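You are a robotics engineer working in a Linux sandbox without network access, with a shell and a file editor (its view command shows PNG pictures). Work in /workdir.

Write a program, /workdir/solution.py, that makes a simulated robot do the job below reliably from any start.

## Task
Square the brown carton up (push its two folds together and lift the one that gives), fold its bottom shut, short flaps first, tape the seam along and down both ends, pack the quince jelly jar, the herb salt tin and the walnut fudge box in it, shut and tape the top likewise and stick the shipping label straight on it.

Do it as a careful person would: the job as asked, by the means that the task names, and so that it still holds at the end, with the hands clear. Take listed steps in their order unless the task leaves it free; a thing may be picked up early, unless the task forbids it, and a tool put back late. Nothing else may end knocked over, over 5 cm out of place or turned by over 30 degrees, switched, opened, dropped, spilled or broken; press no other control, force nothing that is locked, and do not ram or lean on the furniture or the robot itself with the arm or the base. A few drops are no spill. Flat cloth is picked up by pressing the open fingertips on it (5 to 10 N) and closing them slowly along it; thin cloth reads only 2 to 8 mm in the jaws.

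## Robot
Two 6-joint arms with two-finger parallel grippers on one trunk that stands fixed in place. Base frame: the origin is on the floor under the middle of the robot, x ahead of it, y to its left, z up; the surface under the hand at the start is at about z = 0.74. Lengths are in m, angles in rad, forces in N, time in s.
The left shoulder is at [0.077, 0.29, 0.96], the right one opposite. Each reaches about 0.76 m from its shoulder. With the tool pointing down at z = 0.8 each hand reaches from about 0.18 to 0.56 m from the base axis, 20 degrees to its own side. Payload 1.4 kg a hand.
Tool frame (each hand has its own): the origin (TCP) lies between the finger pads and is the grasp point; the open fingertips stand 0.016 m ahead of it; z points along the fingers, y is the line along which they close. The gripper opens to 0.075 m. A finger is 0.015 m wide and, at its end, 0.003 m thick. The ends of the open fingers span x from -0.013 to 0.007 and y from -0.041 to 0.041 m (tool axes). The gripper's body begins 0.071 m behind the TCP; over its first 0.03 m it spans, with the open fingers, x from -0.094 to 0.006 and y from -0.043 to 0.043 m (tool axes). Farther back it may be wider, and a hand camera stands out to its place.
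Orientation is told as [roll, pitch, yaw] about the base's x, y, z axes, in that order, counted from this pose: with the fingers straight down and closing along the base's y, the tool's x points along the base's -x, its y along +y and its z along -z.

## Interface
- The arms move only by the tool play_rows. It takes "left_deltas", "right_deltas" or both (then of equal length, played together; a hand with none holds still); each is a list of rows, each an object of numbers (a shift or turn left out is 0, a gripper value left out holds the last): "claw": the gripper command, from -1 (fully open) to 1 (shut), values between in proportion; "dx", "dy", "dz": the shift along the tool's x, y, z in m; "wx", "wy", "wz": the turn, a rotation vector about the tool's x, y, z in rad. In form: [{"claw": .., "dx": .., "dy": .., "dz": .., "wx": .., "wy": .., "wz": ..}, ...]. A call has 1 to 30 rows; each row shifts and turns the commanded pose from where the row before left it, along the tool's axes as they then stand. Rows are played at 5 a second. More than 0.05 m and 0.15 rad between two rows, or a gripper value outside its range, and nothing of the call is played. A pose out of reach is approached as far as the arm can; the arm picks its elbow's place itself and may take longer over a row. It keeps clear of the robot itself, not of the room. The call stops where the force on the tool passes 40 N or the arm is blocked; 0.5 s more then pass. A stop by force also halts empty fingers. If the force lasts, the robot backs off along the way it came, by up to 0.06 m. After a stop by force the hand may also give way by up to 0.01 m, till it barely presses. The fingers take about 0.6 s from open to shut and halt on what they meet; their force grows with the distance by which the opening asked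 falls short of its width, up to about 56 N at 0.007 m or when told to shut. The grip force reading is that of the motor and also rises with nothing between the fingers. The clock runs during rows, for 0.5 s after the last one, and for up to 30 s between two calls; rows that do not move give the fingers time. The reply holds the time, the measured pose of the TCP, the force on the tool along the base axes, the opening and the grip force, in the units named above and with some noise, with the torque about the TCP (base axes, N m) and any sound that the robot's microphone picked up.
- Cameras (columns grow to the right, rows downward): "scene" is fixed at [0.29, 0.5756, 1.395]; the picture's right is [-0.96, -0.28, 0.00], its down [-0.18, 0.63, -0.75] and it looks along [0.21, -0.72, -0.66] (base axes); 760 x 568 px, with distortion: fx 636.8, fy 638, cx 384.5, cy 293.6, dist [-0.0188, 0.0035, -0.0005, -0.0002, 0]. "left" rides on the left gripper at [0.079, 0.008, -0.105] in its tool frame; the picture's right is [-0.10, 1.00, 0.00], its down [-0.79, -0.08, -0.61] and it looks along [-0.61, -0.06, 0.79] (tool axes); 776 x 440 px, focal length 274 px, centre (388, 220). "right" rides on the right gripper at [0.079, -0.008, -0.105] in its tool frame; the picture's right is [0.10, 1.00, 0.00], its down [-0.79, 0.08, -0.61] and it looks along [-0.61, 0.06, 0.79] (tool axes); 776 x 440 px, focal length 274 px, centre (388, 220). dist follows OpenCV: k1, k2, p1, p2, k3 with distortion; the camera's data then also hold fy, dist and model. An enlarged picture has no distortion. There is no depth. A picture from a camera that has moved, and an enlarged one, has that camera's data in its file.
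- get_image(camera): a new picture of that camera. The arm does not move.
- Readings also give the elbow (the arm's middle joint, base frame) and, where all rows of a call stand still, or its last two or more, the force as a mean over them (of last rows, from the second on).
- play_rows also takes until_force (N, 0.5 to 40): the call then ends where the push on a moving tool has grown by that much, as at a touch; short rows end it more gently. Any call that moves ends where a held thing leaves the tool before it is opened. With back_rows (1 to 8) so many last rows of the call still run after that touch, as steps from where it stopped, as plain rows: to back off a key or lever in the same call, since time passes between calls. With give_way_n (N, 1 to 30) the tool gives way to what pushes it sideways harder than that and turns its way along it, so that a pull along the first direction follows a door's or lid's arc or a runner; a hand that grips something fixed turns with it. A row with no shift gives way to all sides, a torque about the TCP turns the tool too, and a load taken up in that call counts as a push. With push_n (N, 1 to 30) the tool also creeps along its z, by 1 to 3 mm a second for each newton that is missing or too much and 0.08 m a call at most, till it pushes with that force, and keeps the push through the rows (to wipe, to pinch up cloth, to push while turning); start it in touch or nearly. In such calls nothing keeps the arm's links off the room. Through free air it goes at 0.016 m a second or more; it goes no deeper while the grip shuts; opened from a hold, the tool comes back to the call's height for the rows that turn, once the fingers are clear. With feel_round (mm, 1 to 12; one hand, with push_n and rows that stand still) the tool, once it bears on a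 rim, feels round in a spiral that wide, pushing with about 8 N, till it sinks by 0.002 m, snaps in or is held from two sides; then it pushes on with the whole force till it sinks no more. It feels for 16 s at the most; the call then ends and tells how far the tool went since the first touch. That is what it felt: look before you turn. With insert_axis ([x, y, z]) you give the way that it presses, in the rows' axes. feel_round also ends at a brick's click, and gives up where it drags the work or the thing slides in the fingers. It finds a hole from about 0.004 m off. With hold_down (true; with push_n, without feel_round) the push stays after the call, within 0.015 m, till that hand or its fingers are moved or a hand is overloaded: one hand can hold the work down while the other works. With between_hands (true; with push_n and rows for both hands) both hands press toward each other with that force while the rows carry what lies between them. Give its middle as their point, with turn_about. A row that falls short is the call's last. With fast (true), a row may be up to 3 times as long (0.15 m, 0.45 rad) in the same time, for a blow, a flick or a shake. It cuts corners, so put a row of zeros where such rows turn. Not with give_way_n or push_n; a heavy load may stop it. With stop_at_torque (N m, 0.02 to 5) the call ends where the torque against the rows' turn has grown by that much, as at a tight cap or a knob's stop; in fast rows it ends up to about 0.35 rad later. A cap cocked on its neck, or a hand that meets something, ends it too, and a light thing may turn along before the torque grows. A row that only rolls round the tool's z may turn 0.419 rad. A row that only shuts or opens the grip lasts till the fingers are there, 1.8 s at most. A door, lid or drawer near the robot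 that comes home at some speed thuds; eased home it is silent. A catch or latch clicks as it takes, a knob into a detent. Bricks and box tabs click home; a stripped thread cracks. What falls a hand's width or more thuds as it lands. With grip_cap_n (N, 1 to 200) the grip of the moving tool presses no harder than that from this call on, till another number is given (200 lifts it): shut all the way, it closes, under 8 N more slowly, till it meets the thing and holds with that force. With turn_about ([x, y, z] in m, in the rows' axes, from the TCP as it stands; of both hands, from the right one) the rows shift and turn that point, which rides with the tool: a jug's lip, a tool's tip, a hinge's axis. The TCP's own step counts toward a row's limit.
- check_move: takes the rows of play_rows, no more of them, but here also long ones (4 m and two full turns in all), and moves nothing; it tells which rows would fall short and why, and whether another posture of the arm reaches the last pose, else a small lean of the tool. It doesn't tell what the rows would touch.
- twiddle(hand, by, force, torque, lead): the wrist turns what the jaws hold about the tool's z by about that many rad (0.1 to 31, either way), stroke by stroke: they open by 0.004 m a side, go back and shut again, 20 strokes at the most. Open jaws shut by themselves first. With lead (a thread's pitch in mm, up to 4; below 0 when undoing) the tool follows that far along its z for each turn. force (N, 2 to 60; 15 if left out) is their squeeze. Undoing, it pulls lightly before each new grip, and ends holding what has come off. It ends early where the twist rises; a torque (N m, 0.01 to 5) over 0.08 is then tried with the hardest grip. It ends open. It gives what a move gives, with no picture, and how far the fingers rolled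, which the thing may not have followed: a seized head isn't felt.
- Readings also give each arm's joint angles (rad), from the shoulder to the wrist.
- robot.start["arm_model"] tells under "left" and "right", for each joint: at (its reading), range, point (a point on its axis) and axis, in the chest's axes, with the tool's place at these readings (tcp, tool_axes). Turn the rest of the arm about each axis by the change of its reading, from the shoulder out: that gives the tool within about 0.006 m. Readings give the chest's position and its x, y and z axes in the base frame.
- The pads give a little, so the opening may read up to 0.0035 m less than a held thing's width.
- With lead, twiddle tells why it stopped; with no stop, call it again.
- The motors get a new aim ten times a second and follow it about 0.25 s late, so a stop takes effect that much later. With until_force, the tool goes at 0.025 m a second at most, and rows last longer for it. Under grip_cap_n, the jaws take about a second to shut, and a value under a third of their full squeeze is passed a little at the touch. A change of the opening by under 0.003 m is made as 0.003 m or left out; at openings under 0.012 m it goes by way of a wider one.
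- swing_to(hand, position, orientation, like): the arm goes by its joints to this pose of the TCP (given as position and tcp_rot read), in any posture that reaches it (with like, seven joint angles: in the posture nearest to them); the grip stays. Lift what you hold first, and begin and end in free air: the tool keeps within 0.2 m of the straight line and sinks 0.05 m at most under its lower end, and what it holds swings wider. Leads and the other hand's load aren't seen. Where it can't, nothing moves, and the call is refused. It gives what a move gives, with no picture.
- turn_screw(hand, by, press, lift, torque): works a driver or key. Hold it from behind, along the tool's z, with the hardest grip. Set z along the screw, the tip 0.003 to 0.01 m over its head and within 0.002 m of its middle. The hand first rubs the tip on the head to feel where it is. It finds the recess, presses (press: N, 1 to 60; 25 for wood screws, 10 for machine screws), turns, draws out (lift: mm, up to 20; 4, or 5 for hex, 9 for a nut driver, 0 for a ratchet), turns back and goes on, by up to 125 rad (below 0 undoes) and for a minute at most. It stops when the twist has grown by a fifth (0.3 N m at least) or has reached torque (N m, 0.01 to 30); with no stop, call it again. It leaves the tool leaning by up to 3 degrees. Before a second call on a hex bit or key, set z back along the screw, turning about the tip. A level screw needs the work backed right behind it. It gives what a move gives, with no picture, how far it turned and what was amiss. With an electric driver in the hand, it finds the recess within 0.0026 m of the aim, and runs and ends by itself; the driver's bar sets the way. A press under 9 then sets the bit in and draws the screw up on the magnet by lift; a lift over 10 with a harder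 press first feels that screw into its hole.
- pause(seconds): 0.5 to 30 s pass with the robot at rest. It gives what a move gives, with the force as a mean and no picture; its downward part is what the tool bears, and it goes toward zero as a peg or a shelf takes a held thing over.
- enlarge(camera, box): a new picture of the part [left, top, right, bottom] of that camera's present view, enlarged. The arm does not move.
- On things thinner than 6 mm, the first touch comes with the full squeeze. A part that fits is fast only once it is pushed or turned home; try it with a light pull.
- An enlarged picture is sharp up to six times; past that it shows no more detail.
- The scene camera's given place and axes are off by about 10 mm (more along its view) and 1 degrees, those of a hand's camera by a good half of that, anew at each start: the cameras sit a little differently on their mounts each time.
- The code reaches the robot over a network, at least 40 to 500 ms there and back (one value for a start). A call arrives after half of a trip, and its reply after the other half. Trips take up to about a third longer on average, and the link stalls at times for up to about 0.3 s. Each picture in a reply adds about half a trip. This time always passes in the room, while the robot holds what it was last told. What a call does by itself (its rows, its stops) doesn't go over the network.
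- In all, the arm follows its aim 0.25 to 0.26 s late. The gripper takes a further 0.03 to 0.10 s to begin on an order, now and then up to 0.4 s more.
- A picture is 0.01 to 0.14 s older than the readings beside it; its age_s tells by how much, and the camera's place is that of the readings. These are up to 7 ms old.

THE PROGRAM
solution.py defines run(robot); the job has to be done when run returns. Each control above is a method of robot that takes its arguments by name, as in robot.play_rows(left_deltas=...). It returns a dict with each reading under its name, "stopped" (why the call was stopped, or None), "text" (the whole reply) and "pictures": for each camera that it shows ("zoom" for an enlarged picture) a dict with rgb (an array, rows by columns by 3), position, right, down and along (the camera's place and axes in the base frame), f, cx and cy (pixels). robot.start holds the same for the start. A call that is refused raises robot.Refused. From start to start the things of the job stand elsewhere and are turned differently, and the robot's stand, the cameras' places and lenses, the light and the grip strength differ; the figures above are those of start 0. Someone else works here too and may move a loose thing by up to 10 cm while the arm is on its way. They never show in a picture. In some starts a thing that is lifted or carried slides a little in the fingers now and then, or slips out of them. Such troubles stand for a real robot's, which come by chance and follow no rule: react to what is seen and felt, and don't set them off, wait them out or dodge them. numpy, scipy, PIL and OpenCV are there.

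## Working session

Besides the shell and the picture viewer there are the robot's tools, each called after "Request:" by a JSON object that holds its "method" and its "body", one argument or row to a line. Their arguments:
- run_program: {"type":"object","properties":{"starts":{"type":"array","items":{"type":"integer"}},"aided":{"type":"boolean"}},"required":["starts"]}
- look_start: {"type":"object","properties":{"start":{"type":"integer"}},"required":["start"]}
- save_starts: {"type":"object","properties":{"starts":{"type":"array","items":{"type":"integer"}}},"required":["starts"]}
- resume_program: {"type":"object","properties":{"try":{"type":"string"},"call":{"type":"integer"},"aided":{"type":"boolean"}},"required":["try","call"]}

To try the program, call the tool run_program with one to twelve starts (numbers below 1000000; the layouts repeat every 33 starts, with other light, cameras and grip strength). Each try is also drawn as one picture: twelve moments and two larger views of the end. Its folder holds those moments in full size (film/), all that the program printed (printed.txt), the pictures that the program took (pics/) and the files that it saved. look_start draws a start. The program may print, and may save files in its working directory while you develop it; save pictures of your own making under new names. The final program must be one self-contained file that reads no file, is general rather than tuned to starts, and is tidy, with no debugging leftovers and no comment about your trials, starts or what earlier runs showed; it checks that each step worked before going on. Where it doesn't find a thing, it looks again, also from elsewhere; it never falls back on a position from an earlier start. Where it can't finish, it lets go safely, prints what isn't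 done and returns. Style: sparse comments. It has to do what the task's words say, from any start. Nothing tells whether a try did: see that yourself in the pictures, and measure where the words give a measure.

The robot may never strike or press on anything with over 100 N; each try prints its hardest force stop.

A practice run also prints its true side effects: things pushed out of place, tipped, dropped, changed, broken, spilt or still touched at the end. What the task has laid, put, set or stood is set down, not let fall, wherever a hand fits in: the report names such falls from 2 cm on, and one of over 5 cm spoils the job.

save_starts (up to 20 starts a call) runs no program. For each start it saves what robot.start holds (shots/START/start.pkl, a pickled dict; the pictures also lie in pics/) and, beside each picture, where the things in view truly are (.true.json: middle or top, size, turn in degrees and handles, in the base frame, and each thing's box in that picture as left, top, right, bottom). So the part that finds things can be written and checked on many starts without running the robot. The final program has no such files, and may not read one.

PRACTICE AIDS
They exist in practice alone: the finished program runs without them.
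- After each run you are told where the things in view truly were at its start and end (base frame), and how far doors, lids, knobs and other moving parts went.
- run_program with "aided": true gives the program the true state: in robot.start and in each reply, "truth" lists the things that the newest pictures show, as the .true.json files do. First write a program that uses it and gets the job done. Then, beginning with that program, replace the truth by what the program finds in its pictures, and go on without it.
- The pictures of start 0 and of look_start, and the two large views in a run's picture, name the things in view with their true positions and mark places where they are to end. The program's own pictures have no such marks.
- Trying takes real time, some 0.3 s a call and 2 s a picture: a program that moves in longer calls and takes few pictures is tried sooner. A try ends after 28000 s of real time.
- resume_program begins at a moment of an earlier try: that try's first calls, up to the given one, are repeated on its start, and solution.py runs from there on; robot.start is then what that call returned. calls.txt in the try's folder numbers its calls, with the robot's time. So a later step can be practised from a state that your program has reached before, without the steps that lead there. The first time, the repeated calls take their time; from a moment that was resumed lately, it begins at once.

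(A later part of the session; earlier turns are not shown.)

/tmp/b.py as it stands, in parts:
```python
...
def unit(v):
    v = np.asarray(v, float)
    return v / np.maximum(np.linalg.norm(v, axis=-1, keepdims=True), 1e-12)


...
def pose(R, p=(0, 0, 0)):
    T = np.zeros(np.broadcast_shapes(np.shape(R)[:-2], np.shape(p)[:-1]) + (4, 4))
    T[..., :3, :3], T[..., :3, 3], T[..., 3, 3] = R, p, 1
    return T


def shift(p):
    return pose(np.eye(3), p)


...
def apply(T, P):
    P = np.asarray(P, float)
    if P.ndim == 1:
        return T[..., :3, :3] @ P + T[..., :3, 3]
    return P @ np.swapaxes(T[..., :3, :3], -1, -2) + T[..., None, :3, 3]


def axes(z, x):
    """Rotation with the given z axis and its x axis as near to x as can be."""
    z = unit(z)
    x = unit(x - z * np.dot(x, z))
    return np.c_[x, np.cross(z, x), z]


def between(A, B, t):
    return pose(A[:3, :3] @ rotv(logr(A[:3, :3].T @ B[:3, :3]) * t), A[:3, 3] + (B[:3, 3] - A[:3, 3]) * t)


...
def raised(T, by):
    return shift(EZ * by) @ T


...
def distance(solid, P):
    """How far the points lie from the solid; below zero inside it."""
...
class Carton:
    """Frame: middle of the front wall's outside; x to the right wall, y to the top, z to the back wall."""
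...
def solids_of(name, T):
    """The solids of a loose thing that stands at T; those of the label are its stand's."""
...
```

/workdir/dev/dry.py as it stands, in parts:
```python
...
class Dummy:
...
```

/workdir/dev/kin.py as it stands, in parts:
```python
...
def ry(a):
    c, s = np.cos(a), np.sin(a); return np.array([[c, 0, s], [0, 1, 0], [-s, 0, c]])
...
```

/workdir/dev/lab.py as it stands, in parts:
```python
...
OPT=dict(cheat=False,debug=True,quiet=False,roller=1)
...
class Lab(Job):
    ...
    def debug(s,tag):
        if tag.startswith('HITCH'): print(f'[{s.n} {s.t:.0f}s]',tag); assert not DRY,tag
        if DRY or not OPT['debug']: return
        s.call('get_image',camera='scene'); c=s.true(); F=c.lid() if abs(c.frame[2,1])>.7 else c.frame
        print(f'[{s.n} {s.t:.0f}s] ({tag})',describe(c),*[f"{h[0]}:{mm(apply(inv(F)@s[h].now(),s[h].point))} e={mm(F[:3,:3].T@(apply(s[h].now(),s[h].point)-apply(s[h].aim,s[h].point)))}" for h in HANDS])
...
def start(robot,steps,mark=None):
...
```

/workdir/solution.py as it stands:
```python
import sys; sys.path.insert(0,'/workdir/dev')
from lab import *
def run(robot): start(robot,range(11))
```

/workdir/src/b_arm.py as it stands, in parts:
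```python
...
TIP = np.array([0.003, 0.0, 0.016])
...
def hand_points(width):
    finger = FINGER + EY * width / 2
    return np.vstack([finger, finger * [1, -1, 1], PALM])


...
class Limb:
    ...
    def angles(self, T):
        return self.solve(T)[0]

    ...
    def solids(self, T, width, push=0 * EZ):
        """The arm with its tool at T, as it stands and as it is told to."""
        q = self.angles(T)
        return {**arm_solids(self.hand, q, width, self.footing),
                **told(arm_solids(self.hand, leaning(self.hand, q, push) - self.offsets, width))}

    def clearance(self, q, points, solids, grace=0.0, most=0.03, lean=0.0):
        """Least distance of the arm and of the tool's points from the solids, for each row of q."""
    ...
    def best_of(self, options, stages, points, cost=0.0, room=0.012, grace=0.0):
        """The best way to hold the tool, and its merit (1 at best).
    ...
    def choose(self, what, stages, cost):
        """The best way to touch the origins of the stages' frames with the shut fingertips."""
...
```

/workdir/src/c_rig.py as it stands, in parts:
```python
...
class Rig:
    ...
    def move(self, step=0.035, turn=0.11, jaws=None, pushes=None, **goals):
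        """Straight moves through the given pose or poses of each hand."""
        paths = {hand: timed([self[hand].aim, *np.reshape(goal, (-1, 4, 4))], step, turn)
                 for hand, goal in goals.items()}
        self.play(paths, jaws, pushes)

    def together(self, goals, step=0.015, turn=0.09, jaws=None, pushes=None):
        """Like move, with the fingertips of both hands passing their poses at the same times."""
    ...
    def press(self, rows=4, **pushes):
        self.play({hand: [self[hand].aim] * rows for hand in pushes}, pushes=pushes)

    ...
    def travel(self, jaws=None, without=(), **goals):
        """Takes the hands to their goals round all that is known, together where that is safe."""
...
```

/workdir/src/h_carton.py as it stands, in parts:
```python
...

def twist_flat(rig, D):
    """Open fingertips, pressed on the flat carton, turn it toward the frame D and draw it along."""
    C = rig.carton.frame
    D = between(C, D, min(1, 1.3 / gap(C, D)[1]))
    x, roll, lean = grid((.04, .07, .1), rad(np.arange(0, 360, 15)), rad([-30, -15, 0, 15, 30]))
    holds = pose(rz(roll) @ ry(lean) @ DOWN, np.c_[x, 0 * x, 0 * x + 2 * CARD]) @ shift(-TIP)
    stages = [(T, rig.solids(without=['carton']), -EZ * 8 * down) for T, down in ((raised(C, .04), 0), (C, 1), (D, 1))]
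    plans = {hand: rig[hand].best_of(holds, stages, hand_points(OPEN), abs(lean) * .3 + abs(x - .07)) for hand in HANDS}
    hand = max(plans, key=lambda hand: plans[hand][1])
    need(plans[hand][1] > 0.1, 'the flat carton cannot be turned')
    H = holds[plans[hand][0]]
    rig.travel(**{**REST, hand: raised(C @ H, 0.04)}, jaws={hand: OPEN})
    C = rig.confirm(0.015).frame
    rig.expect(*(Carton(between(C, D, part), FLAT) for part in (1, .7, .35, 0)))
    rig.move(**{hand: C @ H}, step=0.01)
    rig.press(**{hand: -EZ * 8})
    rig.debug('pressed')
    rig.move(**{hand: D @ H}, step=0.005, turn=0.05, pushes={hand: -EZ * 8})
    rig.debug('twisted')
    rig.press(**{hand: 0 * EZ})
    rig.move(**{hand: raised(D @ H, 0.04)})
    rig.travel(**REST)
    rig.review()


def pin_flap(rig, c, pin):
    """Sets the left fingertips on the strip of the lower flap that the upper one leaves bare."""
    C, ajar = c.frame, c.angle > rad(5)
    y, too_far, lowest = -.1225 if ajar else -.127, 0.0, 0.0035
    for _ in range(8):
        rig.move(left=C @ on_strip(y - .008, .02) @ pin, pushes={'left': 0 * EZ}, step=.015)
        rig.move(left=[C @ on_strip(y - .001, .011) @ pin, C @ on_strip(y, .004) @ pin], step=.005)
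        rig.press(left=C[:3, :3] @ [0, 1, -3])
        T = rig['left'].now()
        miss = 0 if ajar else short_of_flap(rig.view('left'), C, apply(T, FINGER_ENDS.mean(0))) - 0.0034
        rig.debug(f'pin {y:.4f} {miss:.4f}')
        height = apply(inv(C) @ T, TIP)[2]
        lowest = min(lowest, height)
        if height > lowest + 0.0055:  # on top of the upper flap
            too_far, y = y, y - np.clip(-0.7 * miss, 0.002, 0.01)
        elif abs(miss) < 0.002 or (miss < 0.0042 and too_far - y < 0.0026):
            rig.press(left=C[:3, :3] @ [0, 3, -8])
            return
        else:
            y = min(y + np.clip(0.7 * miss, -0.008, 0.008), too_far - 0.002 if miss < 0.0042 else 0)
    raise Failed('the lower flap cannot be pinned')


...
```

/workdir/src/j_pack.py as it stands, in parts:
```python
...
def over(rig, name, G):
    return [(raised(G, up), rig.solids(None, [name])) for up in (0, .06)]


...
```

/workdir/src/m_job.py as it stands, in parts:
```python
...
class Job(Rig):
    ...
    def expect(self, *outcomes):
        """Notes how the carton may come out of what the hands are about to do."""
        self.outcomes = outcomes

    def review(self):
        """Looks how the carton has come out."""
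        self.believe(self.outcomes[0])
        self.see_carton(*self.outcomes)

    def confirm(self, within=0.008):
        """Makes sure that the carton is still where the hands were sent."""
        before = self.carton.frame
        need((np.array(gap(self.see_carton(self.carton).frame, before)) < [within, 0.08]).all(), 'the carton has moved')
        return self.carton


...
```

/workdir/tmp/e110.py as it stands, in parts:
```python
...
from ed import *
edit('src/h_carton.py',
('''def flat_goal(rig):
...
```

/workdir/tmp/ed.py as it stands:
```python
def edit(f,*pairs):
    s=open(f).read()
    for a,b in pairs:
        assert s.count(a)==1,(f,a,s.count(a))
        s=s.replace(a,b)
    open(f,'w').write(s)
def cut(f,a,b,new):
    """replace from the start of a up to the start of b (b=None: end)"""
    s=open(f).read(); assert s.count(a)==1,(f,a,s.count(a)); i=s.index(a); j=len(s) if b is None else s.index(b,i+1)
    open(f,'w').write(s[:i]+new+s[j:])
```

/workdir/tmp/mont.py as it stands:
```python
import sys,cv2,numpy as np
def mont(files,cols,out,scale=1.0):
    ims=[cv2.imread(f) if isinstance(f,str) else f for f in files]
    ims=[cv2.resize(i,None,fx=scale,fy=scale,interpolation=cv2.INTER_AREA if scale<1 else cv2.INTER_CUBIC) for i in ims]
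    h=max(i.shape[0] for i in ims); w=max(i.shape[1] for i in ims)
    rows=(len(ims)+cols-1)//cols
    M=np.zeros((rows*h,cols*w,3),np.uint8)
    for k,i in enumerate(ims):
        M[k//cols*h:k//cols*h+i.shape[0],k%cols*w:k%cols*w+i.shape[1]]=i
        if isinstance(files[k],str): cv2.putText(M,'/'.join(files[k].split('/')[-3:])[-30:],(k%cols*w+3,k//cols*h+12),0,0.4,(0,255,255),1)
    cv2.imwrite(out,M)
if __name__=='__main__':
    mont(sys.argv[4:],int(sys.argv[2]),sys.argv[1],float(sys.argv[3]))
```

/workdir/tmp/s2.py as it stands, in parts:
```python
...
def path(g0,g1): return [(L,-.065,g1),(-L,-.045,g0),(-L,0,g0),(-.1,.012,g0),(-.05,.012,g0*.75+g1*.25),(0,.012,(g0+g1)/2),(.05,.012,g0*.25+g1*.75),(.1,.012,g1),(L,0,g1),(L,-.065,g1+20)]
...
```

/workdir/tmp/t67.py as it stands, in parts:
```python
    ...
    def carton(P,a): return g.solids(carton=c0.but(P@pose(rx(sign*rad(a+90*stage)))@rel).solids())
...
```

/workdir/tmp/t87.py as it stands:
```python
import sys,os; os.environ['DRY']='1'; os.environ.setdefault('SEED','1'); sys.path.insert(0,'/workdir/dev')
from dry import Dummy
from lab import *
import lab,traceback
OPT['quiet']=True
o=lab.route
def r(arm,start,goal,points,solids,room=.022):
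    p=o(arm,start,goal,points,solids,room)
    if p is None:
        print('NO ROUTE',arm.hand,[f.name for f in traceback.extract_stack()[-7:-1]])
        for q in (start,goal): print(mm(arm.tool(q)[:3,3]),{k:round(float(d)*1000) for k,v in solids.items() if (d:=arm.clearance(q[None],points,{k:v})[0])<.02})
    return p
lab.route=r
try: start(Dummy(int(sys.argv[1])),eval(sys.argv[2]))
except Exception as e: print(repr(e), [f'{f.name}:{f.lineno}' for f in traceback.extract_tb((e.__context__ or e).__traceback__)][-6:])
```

```bash
cd /workdir; sed -n 1,34p runs/110_start24/log.txt | cut -c1-230; grep -h "HITCH\|FAILED" runs/110_start*/log.txt | cut -d']' -f2 | cut -c1-80 | sort | uniq -c
```

```text
  cal 0.64 0.31 [-0.   2.1 -0.2 -1.4  1.   1.6] [  0   1   0  -8 -20] [ 0.   0.4  0.2 -1.  -1.4  2.2] [  0  -1   3  -9 -11] flat [ 419 -153] -167.0 off [-3 -1] 0.5
  found box [ 2 -1] jar [-1 -3] tin [-1 -1] gun [0 1] label [-3 -3] table [-163 -454] -44.0 1.29 2
MARK s0 call 45
[47 114s] take gun at [ 296 -377] moved [ 2 -4] err [ 2.  -2.5] 0.4 tilt 0 1
[60 133s] put_down gun at [ 291 -536] moved [31 44] err [-1.1  2. ] 0.0 tilt 0 2
MARK s1 call 60
[64 139s] twist_flat? [ 348 -169  746] yaw=-167 up=0.00 wall=2.0  | err=[ 0.1 -0.5 -0.3] rot=[ 0.   0.  -0.3] wall+0.0  slr:0.58/1.1 
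[67 144s] (pressed) [ 348 -169  746] yaw=-167 up=0.00 wall=2.0  l:[  96 -443  376] e=[2 3 1] r:[72 -1 14] e=[ 2 -2  7]
[69 149s] (twisted) [ 363 -168  746] yaw=-166 up=0.00 wall=2.0  l:[  98 -445  376] e=[3 3 1] r:[83 17 17] e=[47  7 10]
[75 155s] twist_flat [ 388 -159  746] yaw=-164 up=0.00 wall=2.0  | err=[-0.6 -0.4 -0.3] rot=[ 0.1  0.  -0.2] wall+0.0  slr:0.63/1.0 
MARK half call 75
[79 162s] twist_flat? [ 387 -159  746] yaw=-164 up=0.00 wall=2.0  | err=[-0.6 -0.7 -0.3] rot=[ 0.1  0.  -0.3] wall+0.0  slr:0.60/1.1 
[82 166s] (pressed) [ 387 -159  746] yaw=-164 up=0.00 wall=2.0  l:[ 110 -445  378] e=[3 3 2] r:[73 -1 14] e=[ 2 -1  7]
[84 172s] (twisted) [ 396 -150  746] yaw=-159 up=0.00 wall=2.0  l:[  82 -442  378] e=[3 2 3] r:[75 30 15] e=[16 15  8]
[90 180s] twist_flat [ 405 -139  746] yaw=-158 up=0.00 wall=2.0  | err=[-0.9 -0.9 -0.4] rot=[ 0.1  0.  -0.1] wall+0.0  slr:0.62/1.0 
MARK half call 90
[93 188s] take jar at [576  62] moved [-6  5] err [-7.8  2.1] -0.0 tilt 0 1
[104 206s] put_down jar at [471 142] moved [1 2] err [-5.5  2.4] -0.0 tilt 0 1
[108 210s] twist_flat? [ 404 -139  746] yaw=-158 up=0.00 wall=2.0  | err=[-0.4 -0.8 -0.3] rot=[ 0.1  0.  -0.3] wall+0.0  slr:0.57/1.1 
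[111 215s] (pressed) [ 404 -139  746] yaw=-158 up=0.00 wall=2.0  l:[  83 -436  376] e=[0 1 1] r:[73 -1 13] e=[ 2 -2  7]
[113 220s] (twisted) [ 405 -139  746] yaw=-158 up=0.00 wall=2.0  l:[  83 -436  377] e=[0 1 2] r:[67 28 15] e=[19 17  8]
[119 228s] twist_flat [ 411 -129  746] yaw=-156 up=0.00 wall=2.0  | err=[-0.6 -0.3 -0.4] rot=[ 0.1  0.  -0.3] wall+0.0  slr:0.59/1.0 
MARK half call 119
[123 236s] twist_flat? [ 411 -129  746] yaw=-156 up=0.00 wall=2.0  | err=[-0.4 -1.  -0.3] rot=[ 0.1  0.  -0.4] wall+0.0  slr:0.61/1.1 
[126 240s] (pressed) [ 411 -129  746] yaw=-156 up=0.00 wall=2.0  l:[  78 -431  379] e=[0 0 3] r:[73 -2 14] e=[ 2 -2  7]
[128 245s] (twisted) [ 409 -128  746] yaw=-153 up=0.00 wall=2.0  l:[  54 -429  379] e=[0 0 4] r:[91 10 13] e=[21  8  6]
[134 252s] twist_flat [ 412 -123  746] yaw=-152 up=0.00 wall=2.0  | err=[-0.4 -0.7 -0.5] rot=[ 0.1  0.1 -0.2] wall+0.0  slr:0.62/1.0 
MARK half call 134
[138 258s] twist_flat? [ 412 -123  746] yaw=-152 up=0.00 wall=2.0  | err=[-0.5 -0.9 -0.3] rot=[ 0.   0.  -0.1] wall+0.0  slr:0.61/1.1 
[141 263s] (pressed) [ 412 -123  746] yaw=-152 up=0.00 wall=2.0  l:[  54 -426  380] e=[0 0 4] r:[73 -1 14] e=[ 2 -2  7]
[143 268s] (twisted) [ 413 -116  746] yaw=-150 up=0.00 wall=2.0  l:[  43 -419  380] e=[0 0 5] r:[85 23 13] e=[10 16  6]
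[149 276s] twist_flat [ 413 -107  746] yaw=-149 up=0.00 wall=2.0  | err=[-0.5 -0.6 -0.5] rot=[0.1 0.1 0. ] wall+0.0  slr:0.61/1.0 
MARK half call 149
[152 283s] take jar at [475 140] moved [ 4 -2] err [-1.   0.6] -0.0 tilt 0 1
      1  (HITCH the arm was stopped (stopped in row 1 (left hand): the held thing left t
      1  (HITCH the arm was stopped (stopped in row 17 (right hand): the force on the to
      1  (HITCH the gun could not be gripped) [ 349 -169  746
      8  (HITCH there is no room for the jar) [ 412 -103  746
      6  (HITCH there is no room for the jar) [418 -85 746
      1  HITCH the arm was stopped (stopped in row 1 (left hand): the held thing left th
      1  HITCH the arm was stopped (stopped in row 17 (right hand): the force on the too
      1  HITCH the gun could not be gripped
     14  HITCH there is no room for the jar
      1 FAILED 2 it does not come out as it should
      2 FAILED 2 there is no room for the jar
```

```bash
cd /workdir; cat > tmp/e112.py <<'EOF'
import sys; sys.path.insert(0,'tmp')
from ed import *
cut('src/h_carton.py','def twist_flat(rig, D):','def pin_flap(','''def twist_flat(rig, D):
    """Two fingertips, pressed on the flat carton, turn it toward the frame D and draw it along."""
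    C, H = rig.carton.frame, {}
    way = inv(C) @ between(C, D, min(1, 1 / gap(C, D)[1]))
    way = np.array([between(np.eye(4), way, part) for part in np.linspace(0, 1, 5)])
    across, frames = (C @ way[2])[1, :3], [raised(C, .04), C, C @ way[-1]]
    for hand in HANDS:
        point, lean = shift([.07, 0, .01] + SIDE[hand] * 0.1 * across), unit(-SIDE[hand] * 0.3 * across - EZ)
        stages = [(T @ point, {**rig.solids(without=['carton']), **(rig['left'].solids(T @ H['left'], 0) if H else {})})
                  for T in frames]
        H[hand] = point @ rig[hand].choose('turn the flat carton', stages, lambda R: np.arccos(R[:, :, 2] @ lean) * 2)

    def both(T):
        return {hand: T @ H[hand] for hand in HANDS}

    rig.travel(**both(frames[0]), jaws=dict.fromkeys(HANDS, 0))
    C = rig.confirm(0.015).frame
    rig.expect(*(Carton(T, FLAT) for T in C @ way[::-1]))
    rig.move(**both(C), step=0.01)
    rig.press(**dict.fromkeys(HANDS, -EZ * 4))
    rig.debug('pressed')
    rig.together(both(C @ way[1:]), 0.008)
    rig.debug('twisted')
    rig.press(**dict.fromkeys(HANDS, 0 * EZ))
    rig.move(**both(raised(C @ way[-1], 0.04)))
    rig.travel(**REST)
    rig.review()


''')
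EOF
python tmp/e112.py; python tmp/t87.py 321 "range(3)" | cut -c1-200; for s in 57 90; do sed -n '4,/MARK s1/p' runs/110_start$s/log.txt | cut -c1-260; done; sed -n 44,62p runs/110_start24/calls.txt | tr '\n' ';'; python tmp/mont.py tmp/m.png 3 0.6 $(ls runs/110_start24/pics/*.png | awk -F/ '{n=substr($4,1,3)+0; if(n>=47&&n<=66)print}')
```

```text
off [ 3 -1] [-4  1]
  low l turn the flat carton: m=-1.00 z=[ 0.13  0.26 -0.96]
[9 16s] HITCH the left hand finds no way to turn the flat carton
AssertionError('HITCH the left hand finds no way to turn the flat carton') ['persist:167', 'next_step:206', 'lay_flat_open:183', 'twist_flat:142', 'choose:239', 'need:24']
[47 137s] take gun at [ 296 -375] moved [-1 -5] err [-0.4 -2.9] -0.0 tilt 0 1
[59 161s] put_down gun at [ 265 -573] moved [5 7] err [-13.9 -17.4] -1.0 tilt 0 1
MARK s1 call 59
[47 129s] take gun at [ 295 -377] moved [-1 -4] err [ 0.3 -2.5] -0.0 tilt 0 1
[52 137s] take gun at [ 294 -374] moved [-2  3] err [-1.5  0.1] 0.4 tilt 0 1
  TEXT 59 stopped in row 17 (right hand): the force on the tool passed its limit at 40 N (the readings are from after the stop); the commanded pose is now the measured one
[59 151s] HITCH the arm was stopped (stopped in row 17 (right hand): the force on the tool passed its limit at 40 N (the readings are from after the stop); the commanded pose is now the measured one)
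[60 151s] (HITCH the arm was stopped (stopped in row 17 (right hand): the force on the tool passed its limit at 40 N (the readings are from after the stop); the commanded pose is now the measured one)) [ 350 -169  746] yaw=-167 up=-0.00 wall=2.0  l:[  29 -649 
Starting afresh, since the arm was stopped (stopped in row 17 (right hand): the force on the tool passed its limit at 40 N (the readings are from after the stop); the commanded pose is now the measured one).
[76 185s] let_be gun at [ 300 -491] moved [   2 -119] err [16.4 71.5] -153.5 tilt 0 2
[79 185s] persist [ 350 -169  746] yaw=-167 up=0.00 wall=2.0  | err=[-1.6  0.4 -0.3] rot=[ 0.   0.  -0.2] wall+0.0  slr:0.54/1.2 
[86 203s] reach_gun gun at [ 280 -566] moved [  3 -69] err [-3.3 -3.7] 0.5 tilt 0 2
[88 210s] take gun at [ 283 -564] moved [2 2] err [-0.8 -1.8] -0.0 tilt 0 1
[93 217s] take gun at [ 282 -564] moved [-1  0] err [-1.7 -1.7] 0.1 tilt 0 1
[98 224s] take gun at [ 283 -563] moved [1 1] err [-1.9 -1.1] 0.1 tilt 0 1
[103 232s] take gun at [ 282 -564] moved [ 0 -1] err [-2.4 -1.8] 0.1 tilt 0 1
[108 240s] take gun at [ 284 -562] moved [1 2] err [-1.  -1.2] 0.0 tilt 0 1
[111 246s] HITCH the gun could not be gripped
[112 246s] (HITCH the gun could not be gripped) [ 349 -169  746] yaw=-167 up=-0.00 wall=2.0  l:[  93 -446  373] e=[-1  1 -2] r:[246 408  77] e=[-2  0 -3]
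Starting afresh, since the gun could not be gripped.
[123 263s] persist [ 350 -169  746] yaw=-167 up=0.00 wall=2.0  | err=[-0.5  1.1 -0.3] rot=[ 0.   0.  -0.2] wall+0.0  slr:0.53/1.2 
[125 271s] take gun at [ 284 -563] moved [0 0] err [-1.8 -1.7] -0.1 tilt 0 1
[138 290s] put_down gun at [ 280 -552] moved [20 28] err [-2.  -0.8] -0.4 tilt 0 2
MARK s1 call 138
44 84.5 s play_rows;45 84.6 s enlarge;46 114.4 s play_rows;47 114.5 s get_image;48 116.5 s play_rows;49 117.6 s play_rows;50 118.6 s play_rows;51 119.6 s play_rows;52 120.8 s play_rows;53 122.5 s play_rows;54 126.7 s play_rows;55 128.3 s play_rows;56 129.8 s play_rows;57 131.4 s play_rows;58 133.0 s play_rows;59 133.2 s get_image;60 133.5 s enlarge;61 139.0 s play_rows;62 139.1 s enlarge;
```

View /workdir/tmp/m.png

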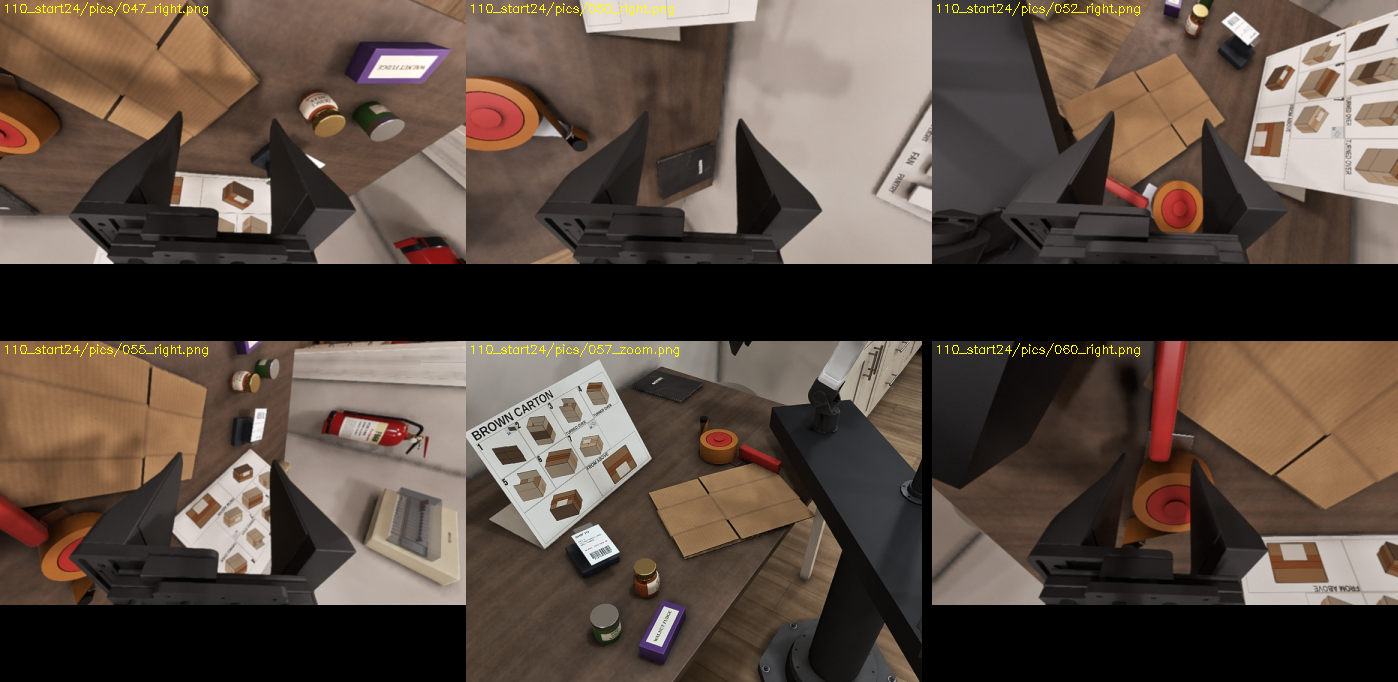

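```bash
cd /workdir; cat > tmp/t85.py <<'EOF'
import sys,os; os.environ['DRY']='1'; sys.path.insert(0,'/workdir/dev')
from dry import Dummy
from lab import *
OPT['quiet']=True
g=start(Dummy(321),[0]); G=g.places['gun']; roll=solids_of('gun',np.eye(4))['roll']
for up in (.012,.021):
    for x in (-.065,-.06,-.055,-.05,-.043):
        row=[]
        for p in (-4,0,4,7,10,16):
            H=pose(ry(-rad(p))@axes(-EZ,-EX),[x,-.017,up])@shift(-TIP)
            own=min(distance(roll,apply(H,hand_points(w))).min() for w in (.022,.055))
            row.append(f"{p}:{g['right'].best_of(H[None],over(g,'gun',G),hand_points(.055))[1]:.1f}/{own*1000:.0f}")
        print(up,x,*row)
a=g['right']; H=pose(ry(-rad(4))@axes(-EZ,-EX),[-.06,-.017,.02])@shift(-TIP)
for u in (0,.06):
    q=a.angles(raised(G@H,u))[None]; print(q.round(2),{k:round(float(d)*1000) for k,v in g.solids(None,['gun']).items() if (d:=a.clearance(q,hand_points(.055),{k:v})[0])<.014})
EOF
python tmp/t85.py; grep -n "^ORIENTATIONS" -A2 src/b_arm.py
```

```text
0.012 -0.065 -4:0.0/-2 0:-0.0/1 4:-0.4/4 7:-0.7/6 10:-1.2/9 16:-1.9/15
0.012 -0.06 -4:0.0/-7 0:-0.0/-4 4:-0.2/-1 7:-0.6/1 10:-0.9/4 16:-1.6/11
0.012 -0.055 -4:0.2/-8 0:0.2/-5 4:0.1/-2 7:-0.3/0 10:-0.7/2 16:-1.4/7
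0.012 -0.05 -4:0.6/-8 0:0.6/-5 4:0.4/-2 7:-0.0/-0 10:-0.4/2 16:-1.1/6
0.012 -0.043 -4:1.0/-14 0:1.0/-11 4:0.7/-9 7:0.3/-7 10:-0.0/-5 16:-0.7/-1
0.021 -0.065 -4:0.6/1 0:0.1/4 4:-0.4/8 7:-0.7/11 10:-1.0/14 16:-1.6/21
0.021 -0.06 -4:0.8/1 0:0.4/4 4:-0.1/7 7:-0.4/9 10:-0.7/12 16:-1.6/16
0.021 -0.055 -4:0.8/-2 0:0.6/1 4:0.2/3 7:-0.2/5 10:-0.5/7 16:-1.4/12
0.021 -0.05 -4:1.0/-7 0:0.9/-4 4:0.4/-2 7:0.0/-0 10:-0.4/2 16:-1.1/7
0.021 -0.043 -4:1.0/-8 0:1.0/-5 4:0.8/-2 7:0.3/-1 10:-0.0/1 16:-0.7/4
[[-0.3   0.15  2.59  0.34  1.61  0.57]] {'slab': -1, 'told slab': 4, "carton ('right', 'top')": 14, "carton ('back', 'top')": 8}
[[-0.3  -0.06  2.48  0.66  1.61  0.57]] {}
126:ORIENTATIONS = orientations()
127-WOBBLES = np.random.default_rng(0).normal(size=(60, 3))
128-
```

```bash
cd /workdir && cp solution.py tmp/stub_backup.py && cp tmp/built_108.py solution.py && wc solution.py && ls runs | tail -5 && diff -rq src tmp/src_bak19; cat tmp/build.py
```

```text
  2782  16799 130693 solution.py
108_start256
109_start24
110_start24
110_start57
110_start90
Files src/b_arm.py and tmp/src_bak19/b_arm.py differ
Files src/g_seeing.py and tmp/src_bak19/g_seeing.py differ
Files src/h_carton.py and tmp/src_bak19/h_carton.py differ
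Files src/j_pack.py and tmp/src_bak19/j_pack.py differ
Files src/k_tape.py and tmp/src_bak19/k_tape.py differ
Files src/m_job.py and tmp/src_bak19/m_job.py differ
"""builds the self-contained solution: python tmp/build.py [out]"""
import glob,re,sys,ast
src=[open(f).read().strip('\n') for f in sorted(glob.glob('/workdir/src/[a-z]_*.py'))]
text='\n\n\n'.join(src)+'\n'
lines=[l for l in text.split('\n') if not re.match(r'\s*(rig|self)\.(debug\w*|mark)\(',l)]
text='\n'.join(lines)
ast.parse(text)
for k,l in enumerate(lines):
    if len(l)>120: print('long',k+1,len(l),l.strip()[:70])
    if re.search(r'debug|mark\(',l): print('left',k+1,l)
open(sys.argv[1] if len(sys.argv)>1 else '/workdir/solution.py','w').write(text)
print(len(lines),'lines')
```

```bash
cd /workdir && diff -ru tmp/src_bak19 src | head -400
```

```text
diff -ru tmp/src_bak19/b_arm.py src/b_arm.py
--- tmp/src_bak19/b_arm.py	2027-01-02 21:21:39.082315545 +0000
+++ src/b_arm.py	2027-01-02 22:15:23.857889884 +0000
@@ -242,15 +242,20 @@
 
 def route(arm, start, goal, points, solids, room=0.022):
     """Joint angles that lead from start to goal clear of the solids, or None."""
-    ends = np.array([start, goal])
-    tight = np.minimum(room, arm.clearance(ends, points, solids) - 0.002)
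+    def ahead(q):
+        """How far the wrist stays from the shoulder's upright axis, and the tool from the trunk."""
+        wrist = np.sin(np.cumsum(q[:, 1:4], 1) - [0, BEND, 0]) @ [UPPER, FORE, WRIST] + 0.02
+        return np.array([wrist.min(), arm.tool(q)[:, 0, 3].min()])
 
     def free(a, b):
         q = a + (b - a) * np.linspace(0, 1, 2 + int(np.abs((b - a) * [2, 2, 2, 1, 1, .5]).max() / .05))[1:, None]
         away = np.abs(q[:, None] - ends).max(-1)
         wanted = np.minimum(room, (tight + 0.04 * np.maximum(away - 0.1, 0)).min(1))
-        return (arm.clearance(q, points, solids) >= wanted).all() and arm.tool(q)[:, 0, 3].min() > 0.17
+        return (arm.clearance(q, points, solids) >= wanted).all() and (ahead(q) > least).all()
 
+    ends = np.array([start, goal])
+    tight = np.minimum(room, arm.clearance(ends, points, solids) - 0.002)
+    least = np.minimum([0.025, 0.17], ahead(ends) - 0.01)
     if free(start, goal):
         return [start, goal]
     random = np.random.default_rng(1)
diff -ru tmp/src_bak19/g_seeing.py src/g_seeing.py
--- tmp/src_bak19/g_seeing.py	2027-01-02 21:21:39.082401985 +0000
+++ src/g_seeing.py	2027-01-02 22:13:45.418595691 +0000
@@ -153,10 +153,11 @@
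     right, left = (1 - edge(side[:70])[1] / 100 for side in (F[front:].T, F[front:].T[::-1]))
     table, others = planar(*middle, yaw) @ shift([deep[front, 0], -right, 0]), {}
     P = apply(inv(table), cells)
-    on = (P[..., 0] > 0.03) & (P[..., 1] > 0.03) & (P[..., 1] < right + left - 0.03) & (cells[..., 0] > 0.2)
+    on = ((P[..., :2] > 0.03) & (P[..., :2] < [0.65, right + left - 0.03])).all(-1) & (cells[..., 0] > 0.2)
     odd = cv2.morphologyEx(np.uint8(on & ((light > 0.6) | (light < -0.45))), cv2.MORPH_OPEN, np.ones((5, 5)))
     count, patches = cv2.connectedComponents(odd)
     for k in range(1, count):
         lo, hi = P[patches == k].min(0), P[patches == k].max(0)
-        others[k] = box(table, lo, hi + EZ * min((hi - lo).max() / 2, 0.2))
+        leaflet = lo[0] > 0.35 and hi[1] - lo[1] > 0.25  # it leans back
+        others[k] = box(table @ pose(ry(0.44 * leaflet), lo), [0, 0, 0], hi - lo + EZ * (hi - lo).max() / 2)
     return table, right + left, others
diff -ru tmp/src_bak19/h_carton.py src/h_carton.py
--- tmp/src_bak19/h_carton.py	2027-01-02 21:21:39.082333755 +0000
+++ src/h_carton.py	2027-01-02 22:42:04.393077994 +0000
@@ -68,24 +68,33 @@
     return holds, merit
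 
 
+def end_on(C):
+    """The turn that a flat carton needs if its folds do not lie to the robot's left and right, else 0."""
+    askew = wrap(heading(C[:3, 0]) + np.pi / 2)
+    return (np.clip(askew, -0.25, 0.25) - askew) * (abs(askew) > 0.65)
+
+
 def flat_goal(rig):
     """The nearest place for the flat carton at which it can be opened and stood up."""
     C = rig.carton.frame
+    about = end_on(C)
     x, y, turn = grid(np.arange(-2, 5) * .025, np.arange(-4, 2) * .03, rad([-30, -20, -10, 0, 10, 20]))
     costs = np.hypot(np.hypot(x, y), turn * 0.25) * 3
     rim = shell([-.11, -.127, .005], [.255, .127, .005], .03)
     best = (-9, None)
     for k in np.argsort(costs):
-        D = shift([x[k], y[k], 0]) @ C @ shift(EX * .07) @ pose(rz(turn[k])) @ shift(-EX * .07)
-        worth = 0.6 if costs[k] else 1
+        D = shift([x[k], y[k], 0]) @ C @ shift(EX * .07) @ pose(rz(about + turn[k])) @ shift(-EX * .07)
+        moved = costs[k] or about
+        worth = 0.6 if moved else 1
         if best[0] >= min(worth - costs[k], 0.35):
             break
-        if costs[k] and (rig.on_table(apply(D, [[.022, -.14, 0], [.26, -.072, 0]])).min() < 0.005 or
-                         rig.room(apply(D, rim), rig.movable).min() < 0.02):
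+        if moved and (rig.on_table(apply(D, [[.022, -.14, 0], [.26, -.072, 0]])).min() < 0.005 or
+                      rig.room(apply(D, rim), rig.movable).min() < 0.02):
             continue
         merit = plan_opening(rig, D)[2]
         if merit > max(0.1, best[0] + costs[k]):
-            merit = min(merit, plan_standing(rig, Carton(D, rad(45)))[0], plan_slide(rig, C, D)[1] if costs[k] else 1)
+            merit = min(merit, plan_standing(rig, Carton(D, rad(45)))[0],
+                        plan_slide(rig, C, D)[1] if moved and not about else 1)
         if merit > 0.1:
             best = max(best, (min(merit, worth) - costs[k], D), key=lambda pair: pair[0])
     need(best[1] is not None, 'the flat carton lies out of reach')
@@ -120,6 +129,35 @@
     rig.review()
 
 
+def twist_flat(rig, D):
+    """Two fingertips, pressed on the flat carton, turn it toward the frame D and draw it along."""
+    C, H = rig.carton.frame, {}
+    way = inv(C) @ between(C, D, min(1, 1 / gap(C, D)[1]))
+    way = np.array([between(np.eye(4), way, part) for part in np.linspace(0, 1, 5)])
+    across, frames = (C @ way[2])[1, :3], [raised(C, .04), C, C @ way[-1]]
+    for hand in HANDS:
+        point, lean = shift([.07, 0, .01] + SIDE[hand] * 0.1 * across), unit(-SIDE[hand] * 0.3 * across - EZ)
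+        stages = [(T @ point, {**rig.solids(without=['carton']), **(rig['left'].solids(T @ H['left'], 0) if H else {})})
+                  for T in frames]
+        H[hand] = point @ rig[hand].choose('turn the flat carton', stages, lambda R: np.arccos(R[:, :, 2] @ lean) * 2)
+
+    def both(T):
+        return {hand: T @ H[hand] for hand in HANDS}
+
+    rig.travel(**both(frames[0]), jaws=dict.fromkeys(HANDS, 0))
+    C = rig.confirm(0.015).frame
+    rig.expect(*(Carton(T, FLAT) for T in C @ way[::-1]))
+    rig.move(**both(C), step=0.01)
+    rig.press(**dict.fromkeys(HANDS, -EZ * 4))
+    rig.debug('pressed')
+    rig.together(both(C @ way[1:]), 0.008)
+    rig.debug('twisted')
+    rig.press(**dict.fromkeys(HANDS, 0 * EZ))
+    rig.move(**both(raised(C @ way[-1], 0.04)))
+    rig.travel(**REST)
+    rig.review()
+
+
 def pin_flap(rig, c, pin):
     """Sets the left fingertips on the strip of the lower flap that the upper one leaves bare."""
     C, ajar = c.frame, c.angle > rad(5)
diff -ru tmp/src_bak19/j_pack.py src/j_pack.py
--- tmp/src_bak19/j_pack.py	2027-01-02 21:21:39.082353595 +0000
+++ src/j_pack.py	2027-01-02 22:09:36.193319336 +0000
@@ -141,10 +141,10 @@
     move_good(rig, name, SPARE, near + 10 * np.maximum(0, room - away))
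 
 
-def make_room(rig, flat, sliding):
+def make_room(rig, flat, sliding, passing=()):
     """Moves the goods that stand where the carton or the left hand will pass."""
     half = Carton(flat, rad(45))
-    states = [Carton(flat, FLAT), Carton(flat, rad(105)), *plan_standing(rig, half)[3],
+    states = [*passing, Carton(flat, FLAT), Carton(flat, rad(105)), *plan_standing(rig, half)[3],
               *(standing(*SQUARED, rad(angle)) for angle in (90, 140)), standing(*TURNED)]
     hand = [flat @ on_strip(-.145, 0) @ plan_opening(rig, flat)[0]]
     if sliding:
diff -ru tmp/src_bak19/k_tape.py src/k_tape.py
--- tmp/src_bak19/k_tape.py	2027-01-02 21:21:39.082450385 +0000
+++ src/k_tape.py	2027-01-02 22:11:27.159436822 +0000
@@ -13,7 +13,9 @@
     (120.5, -33, 30, -5.5, -.8, 3), (120.5, -43, 30, -5.5, -.8, 3)])
 CUTS = np.array([NEAR_HALF[-1], *((120.5, -46, rise, -4.5, -.3, 3) for rise in range(38, 69, 6))])
 BACKHAND = pose(ry(-rad(20)) @ axes(-EZ, EX), [-.045, -.017, .008]) @ shift(-TIP)
-FOREHANDS = pose(ry(-rad(np.arange(10, 36, 6.0))) @ axes(-EZ, -EX), [-.06, -.017, .012]) @ shift(-TIP)
+FOREHANDS = np.array([pose(ry(-rad(lean)) @ axes(-EZ, -EX), [x, -.017, up]) @ shift(-TIP) for lean, x, up in
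+                      [(0, -.043, .015), (5, -.043, .015), *((lean, -.06, .012) for lean in range(10, 36, 6))]])
+FOREHAND_COSTS = 0.4 * (np.arange(len(FOREHANDS)) < 2)
 
 
 def gun_at(along, up, rise):
@@ -50,20 +52,21 @@
 def stage_gun(rig):
     """Lays the tape gun aside, turned so that the right hand can take it as it has to for taping."""
     G, points = reach_gun(rig), points_of('gun')
-    x, y, yaw = grid(np.arange(.3, .53, .02), np.arange(-.74, -.5, .02), rad(np.arange(0, 61, 10)))
+    x, y, yaw = grid(np.arange(.24, .53, .02), np.arange(-.74, -.5, .02), rad(np.arange(0, 61, 10)))
     spots = pose(rz(yaw), np.c_[x, y, 0 * x + TABLE])
     P = apply(spots, points[::2])
     busy = rings(SPOT[False], .2, [TABLE])
     if rig.carton.angle == FLAT:
         busy = np.vstack([busy, apply(flat_goal(rig), [[.3, -.1, 0], [.3, 0, 0], [.26, .12, 0]])])
     away = np.linalg.norm(P[:, :, None, :2] - busy[:, :2], axis=3).min((1, 2))
-    cost = 8 * np.maximum(0, 0.1 - away) + np.hypot(x - .37, y + .66)
+    deep = apply(inv(rig.table), P)[..., 0].max(1)  # the back of the table may hold things that do not show
+    cost = 8 * np.maximum(0, 0.1 - away) + 3 * np.maximum(0, deep - 0.45) + np.hypot(x - .37, y + .66)
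     cost += 99 * ((rig.on_table(apply(spots, [.03, 0, 0])) < 0.05) | (rig.room(P, ['gun']).min(1) < 0.02))
     best = (-9, None, None)
     for k in np.argsort(cost)[:150]:
         if 1 - cost[k] > best[0] and (merit := backhand_merit(rig, spots[k])) > 0.3:
             stages = over(rig, 'gun', spots[k]) + over(rig, 'gun', G)
-            j, other = rig['right'].best_of(FOREHANDS, stages, hand_points(.055))
+            j, other = rig['right'].best_of(FOREHANDS, stages, hand_points(.055), FOREHAND_COSTS)
             best = max(best, (min(merit, other) - cost[k], spots[k], j), key=lambda plan: plan[0])
     need(best[0] > -1, 'there is no room for the tape gun')
     pick_up(rig, 'right', 'gun', FOREHANDS, 0.1 * np.abs(np.arange(len(FOREHANDS)) - best[2]))
@@ -100,7 +103,7 @@
     reach_gun(rig)
     stages = over(rig, 'gun', rig.home)
     merits = [rig['right'].best_of(H[None], stages, hand_points(.055))[1] for H in FOREHANDS]
-    pick_up(rig, 'right', 'gun', FOREHANDS, -np.array(merits))
+    pick_up(rig, 'right', 'gun', FOREHANDS, FOREHAND_COSTS - merits)
     put_down(rig, 'right', rig.home)
 
 
diff -ru tmp/src_bak19/m_job.py src/m_job.py
--- tmp/src_bak19/m_job.py	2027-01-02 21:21:39.082434165 +0000
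+++ src/m_job.py	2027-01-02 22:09:36.193119246 +0000
@@ -177,8 +177,12 @@
 
 
 def lay_flat_open(rig):
-    flat = flat_goal(rig)
-    sliding = sum(gap(flat, rig.carton.frame)) > 0.001
+    C, flat = rig.carton.frame, flat_goal(rig)
+    if end_on(C):
+        make_room(rig, flat, False, [Carton(between(C, flat, part), FLAT) for part in (.33, .67)])
+        twist_flat(rig, flat)
+        return
+    sliding = sum(gap(flat, C)) > 0.001
     make_room(rig, flat, sliding)
     if sliding:
         slide_flat(rig, flat)
```

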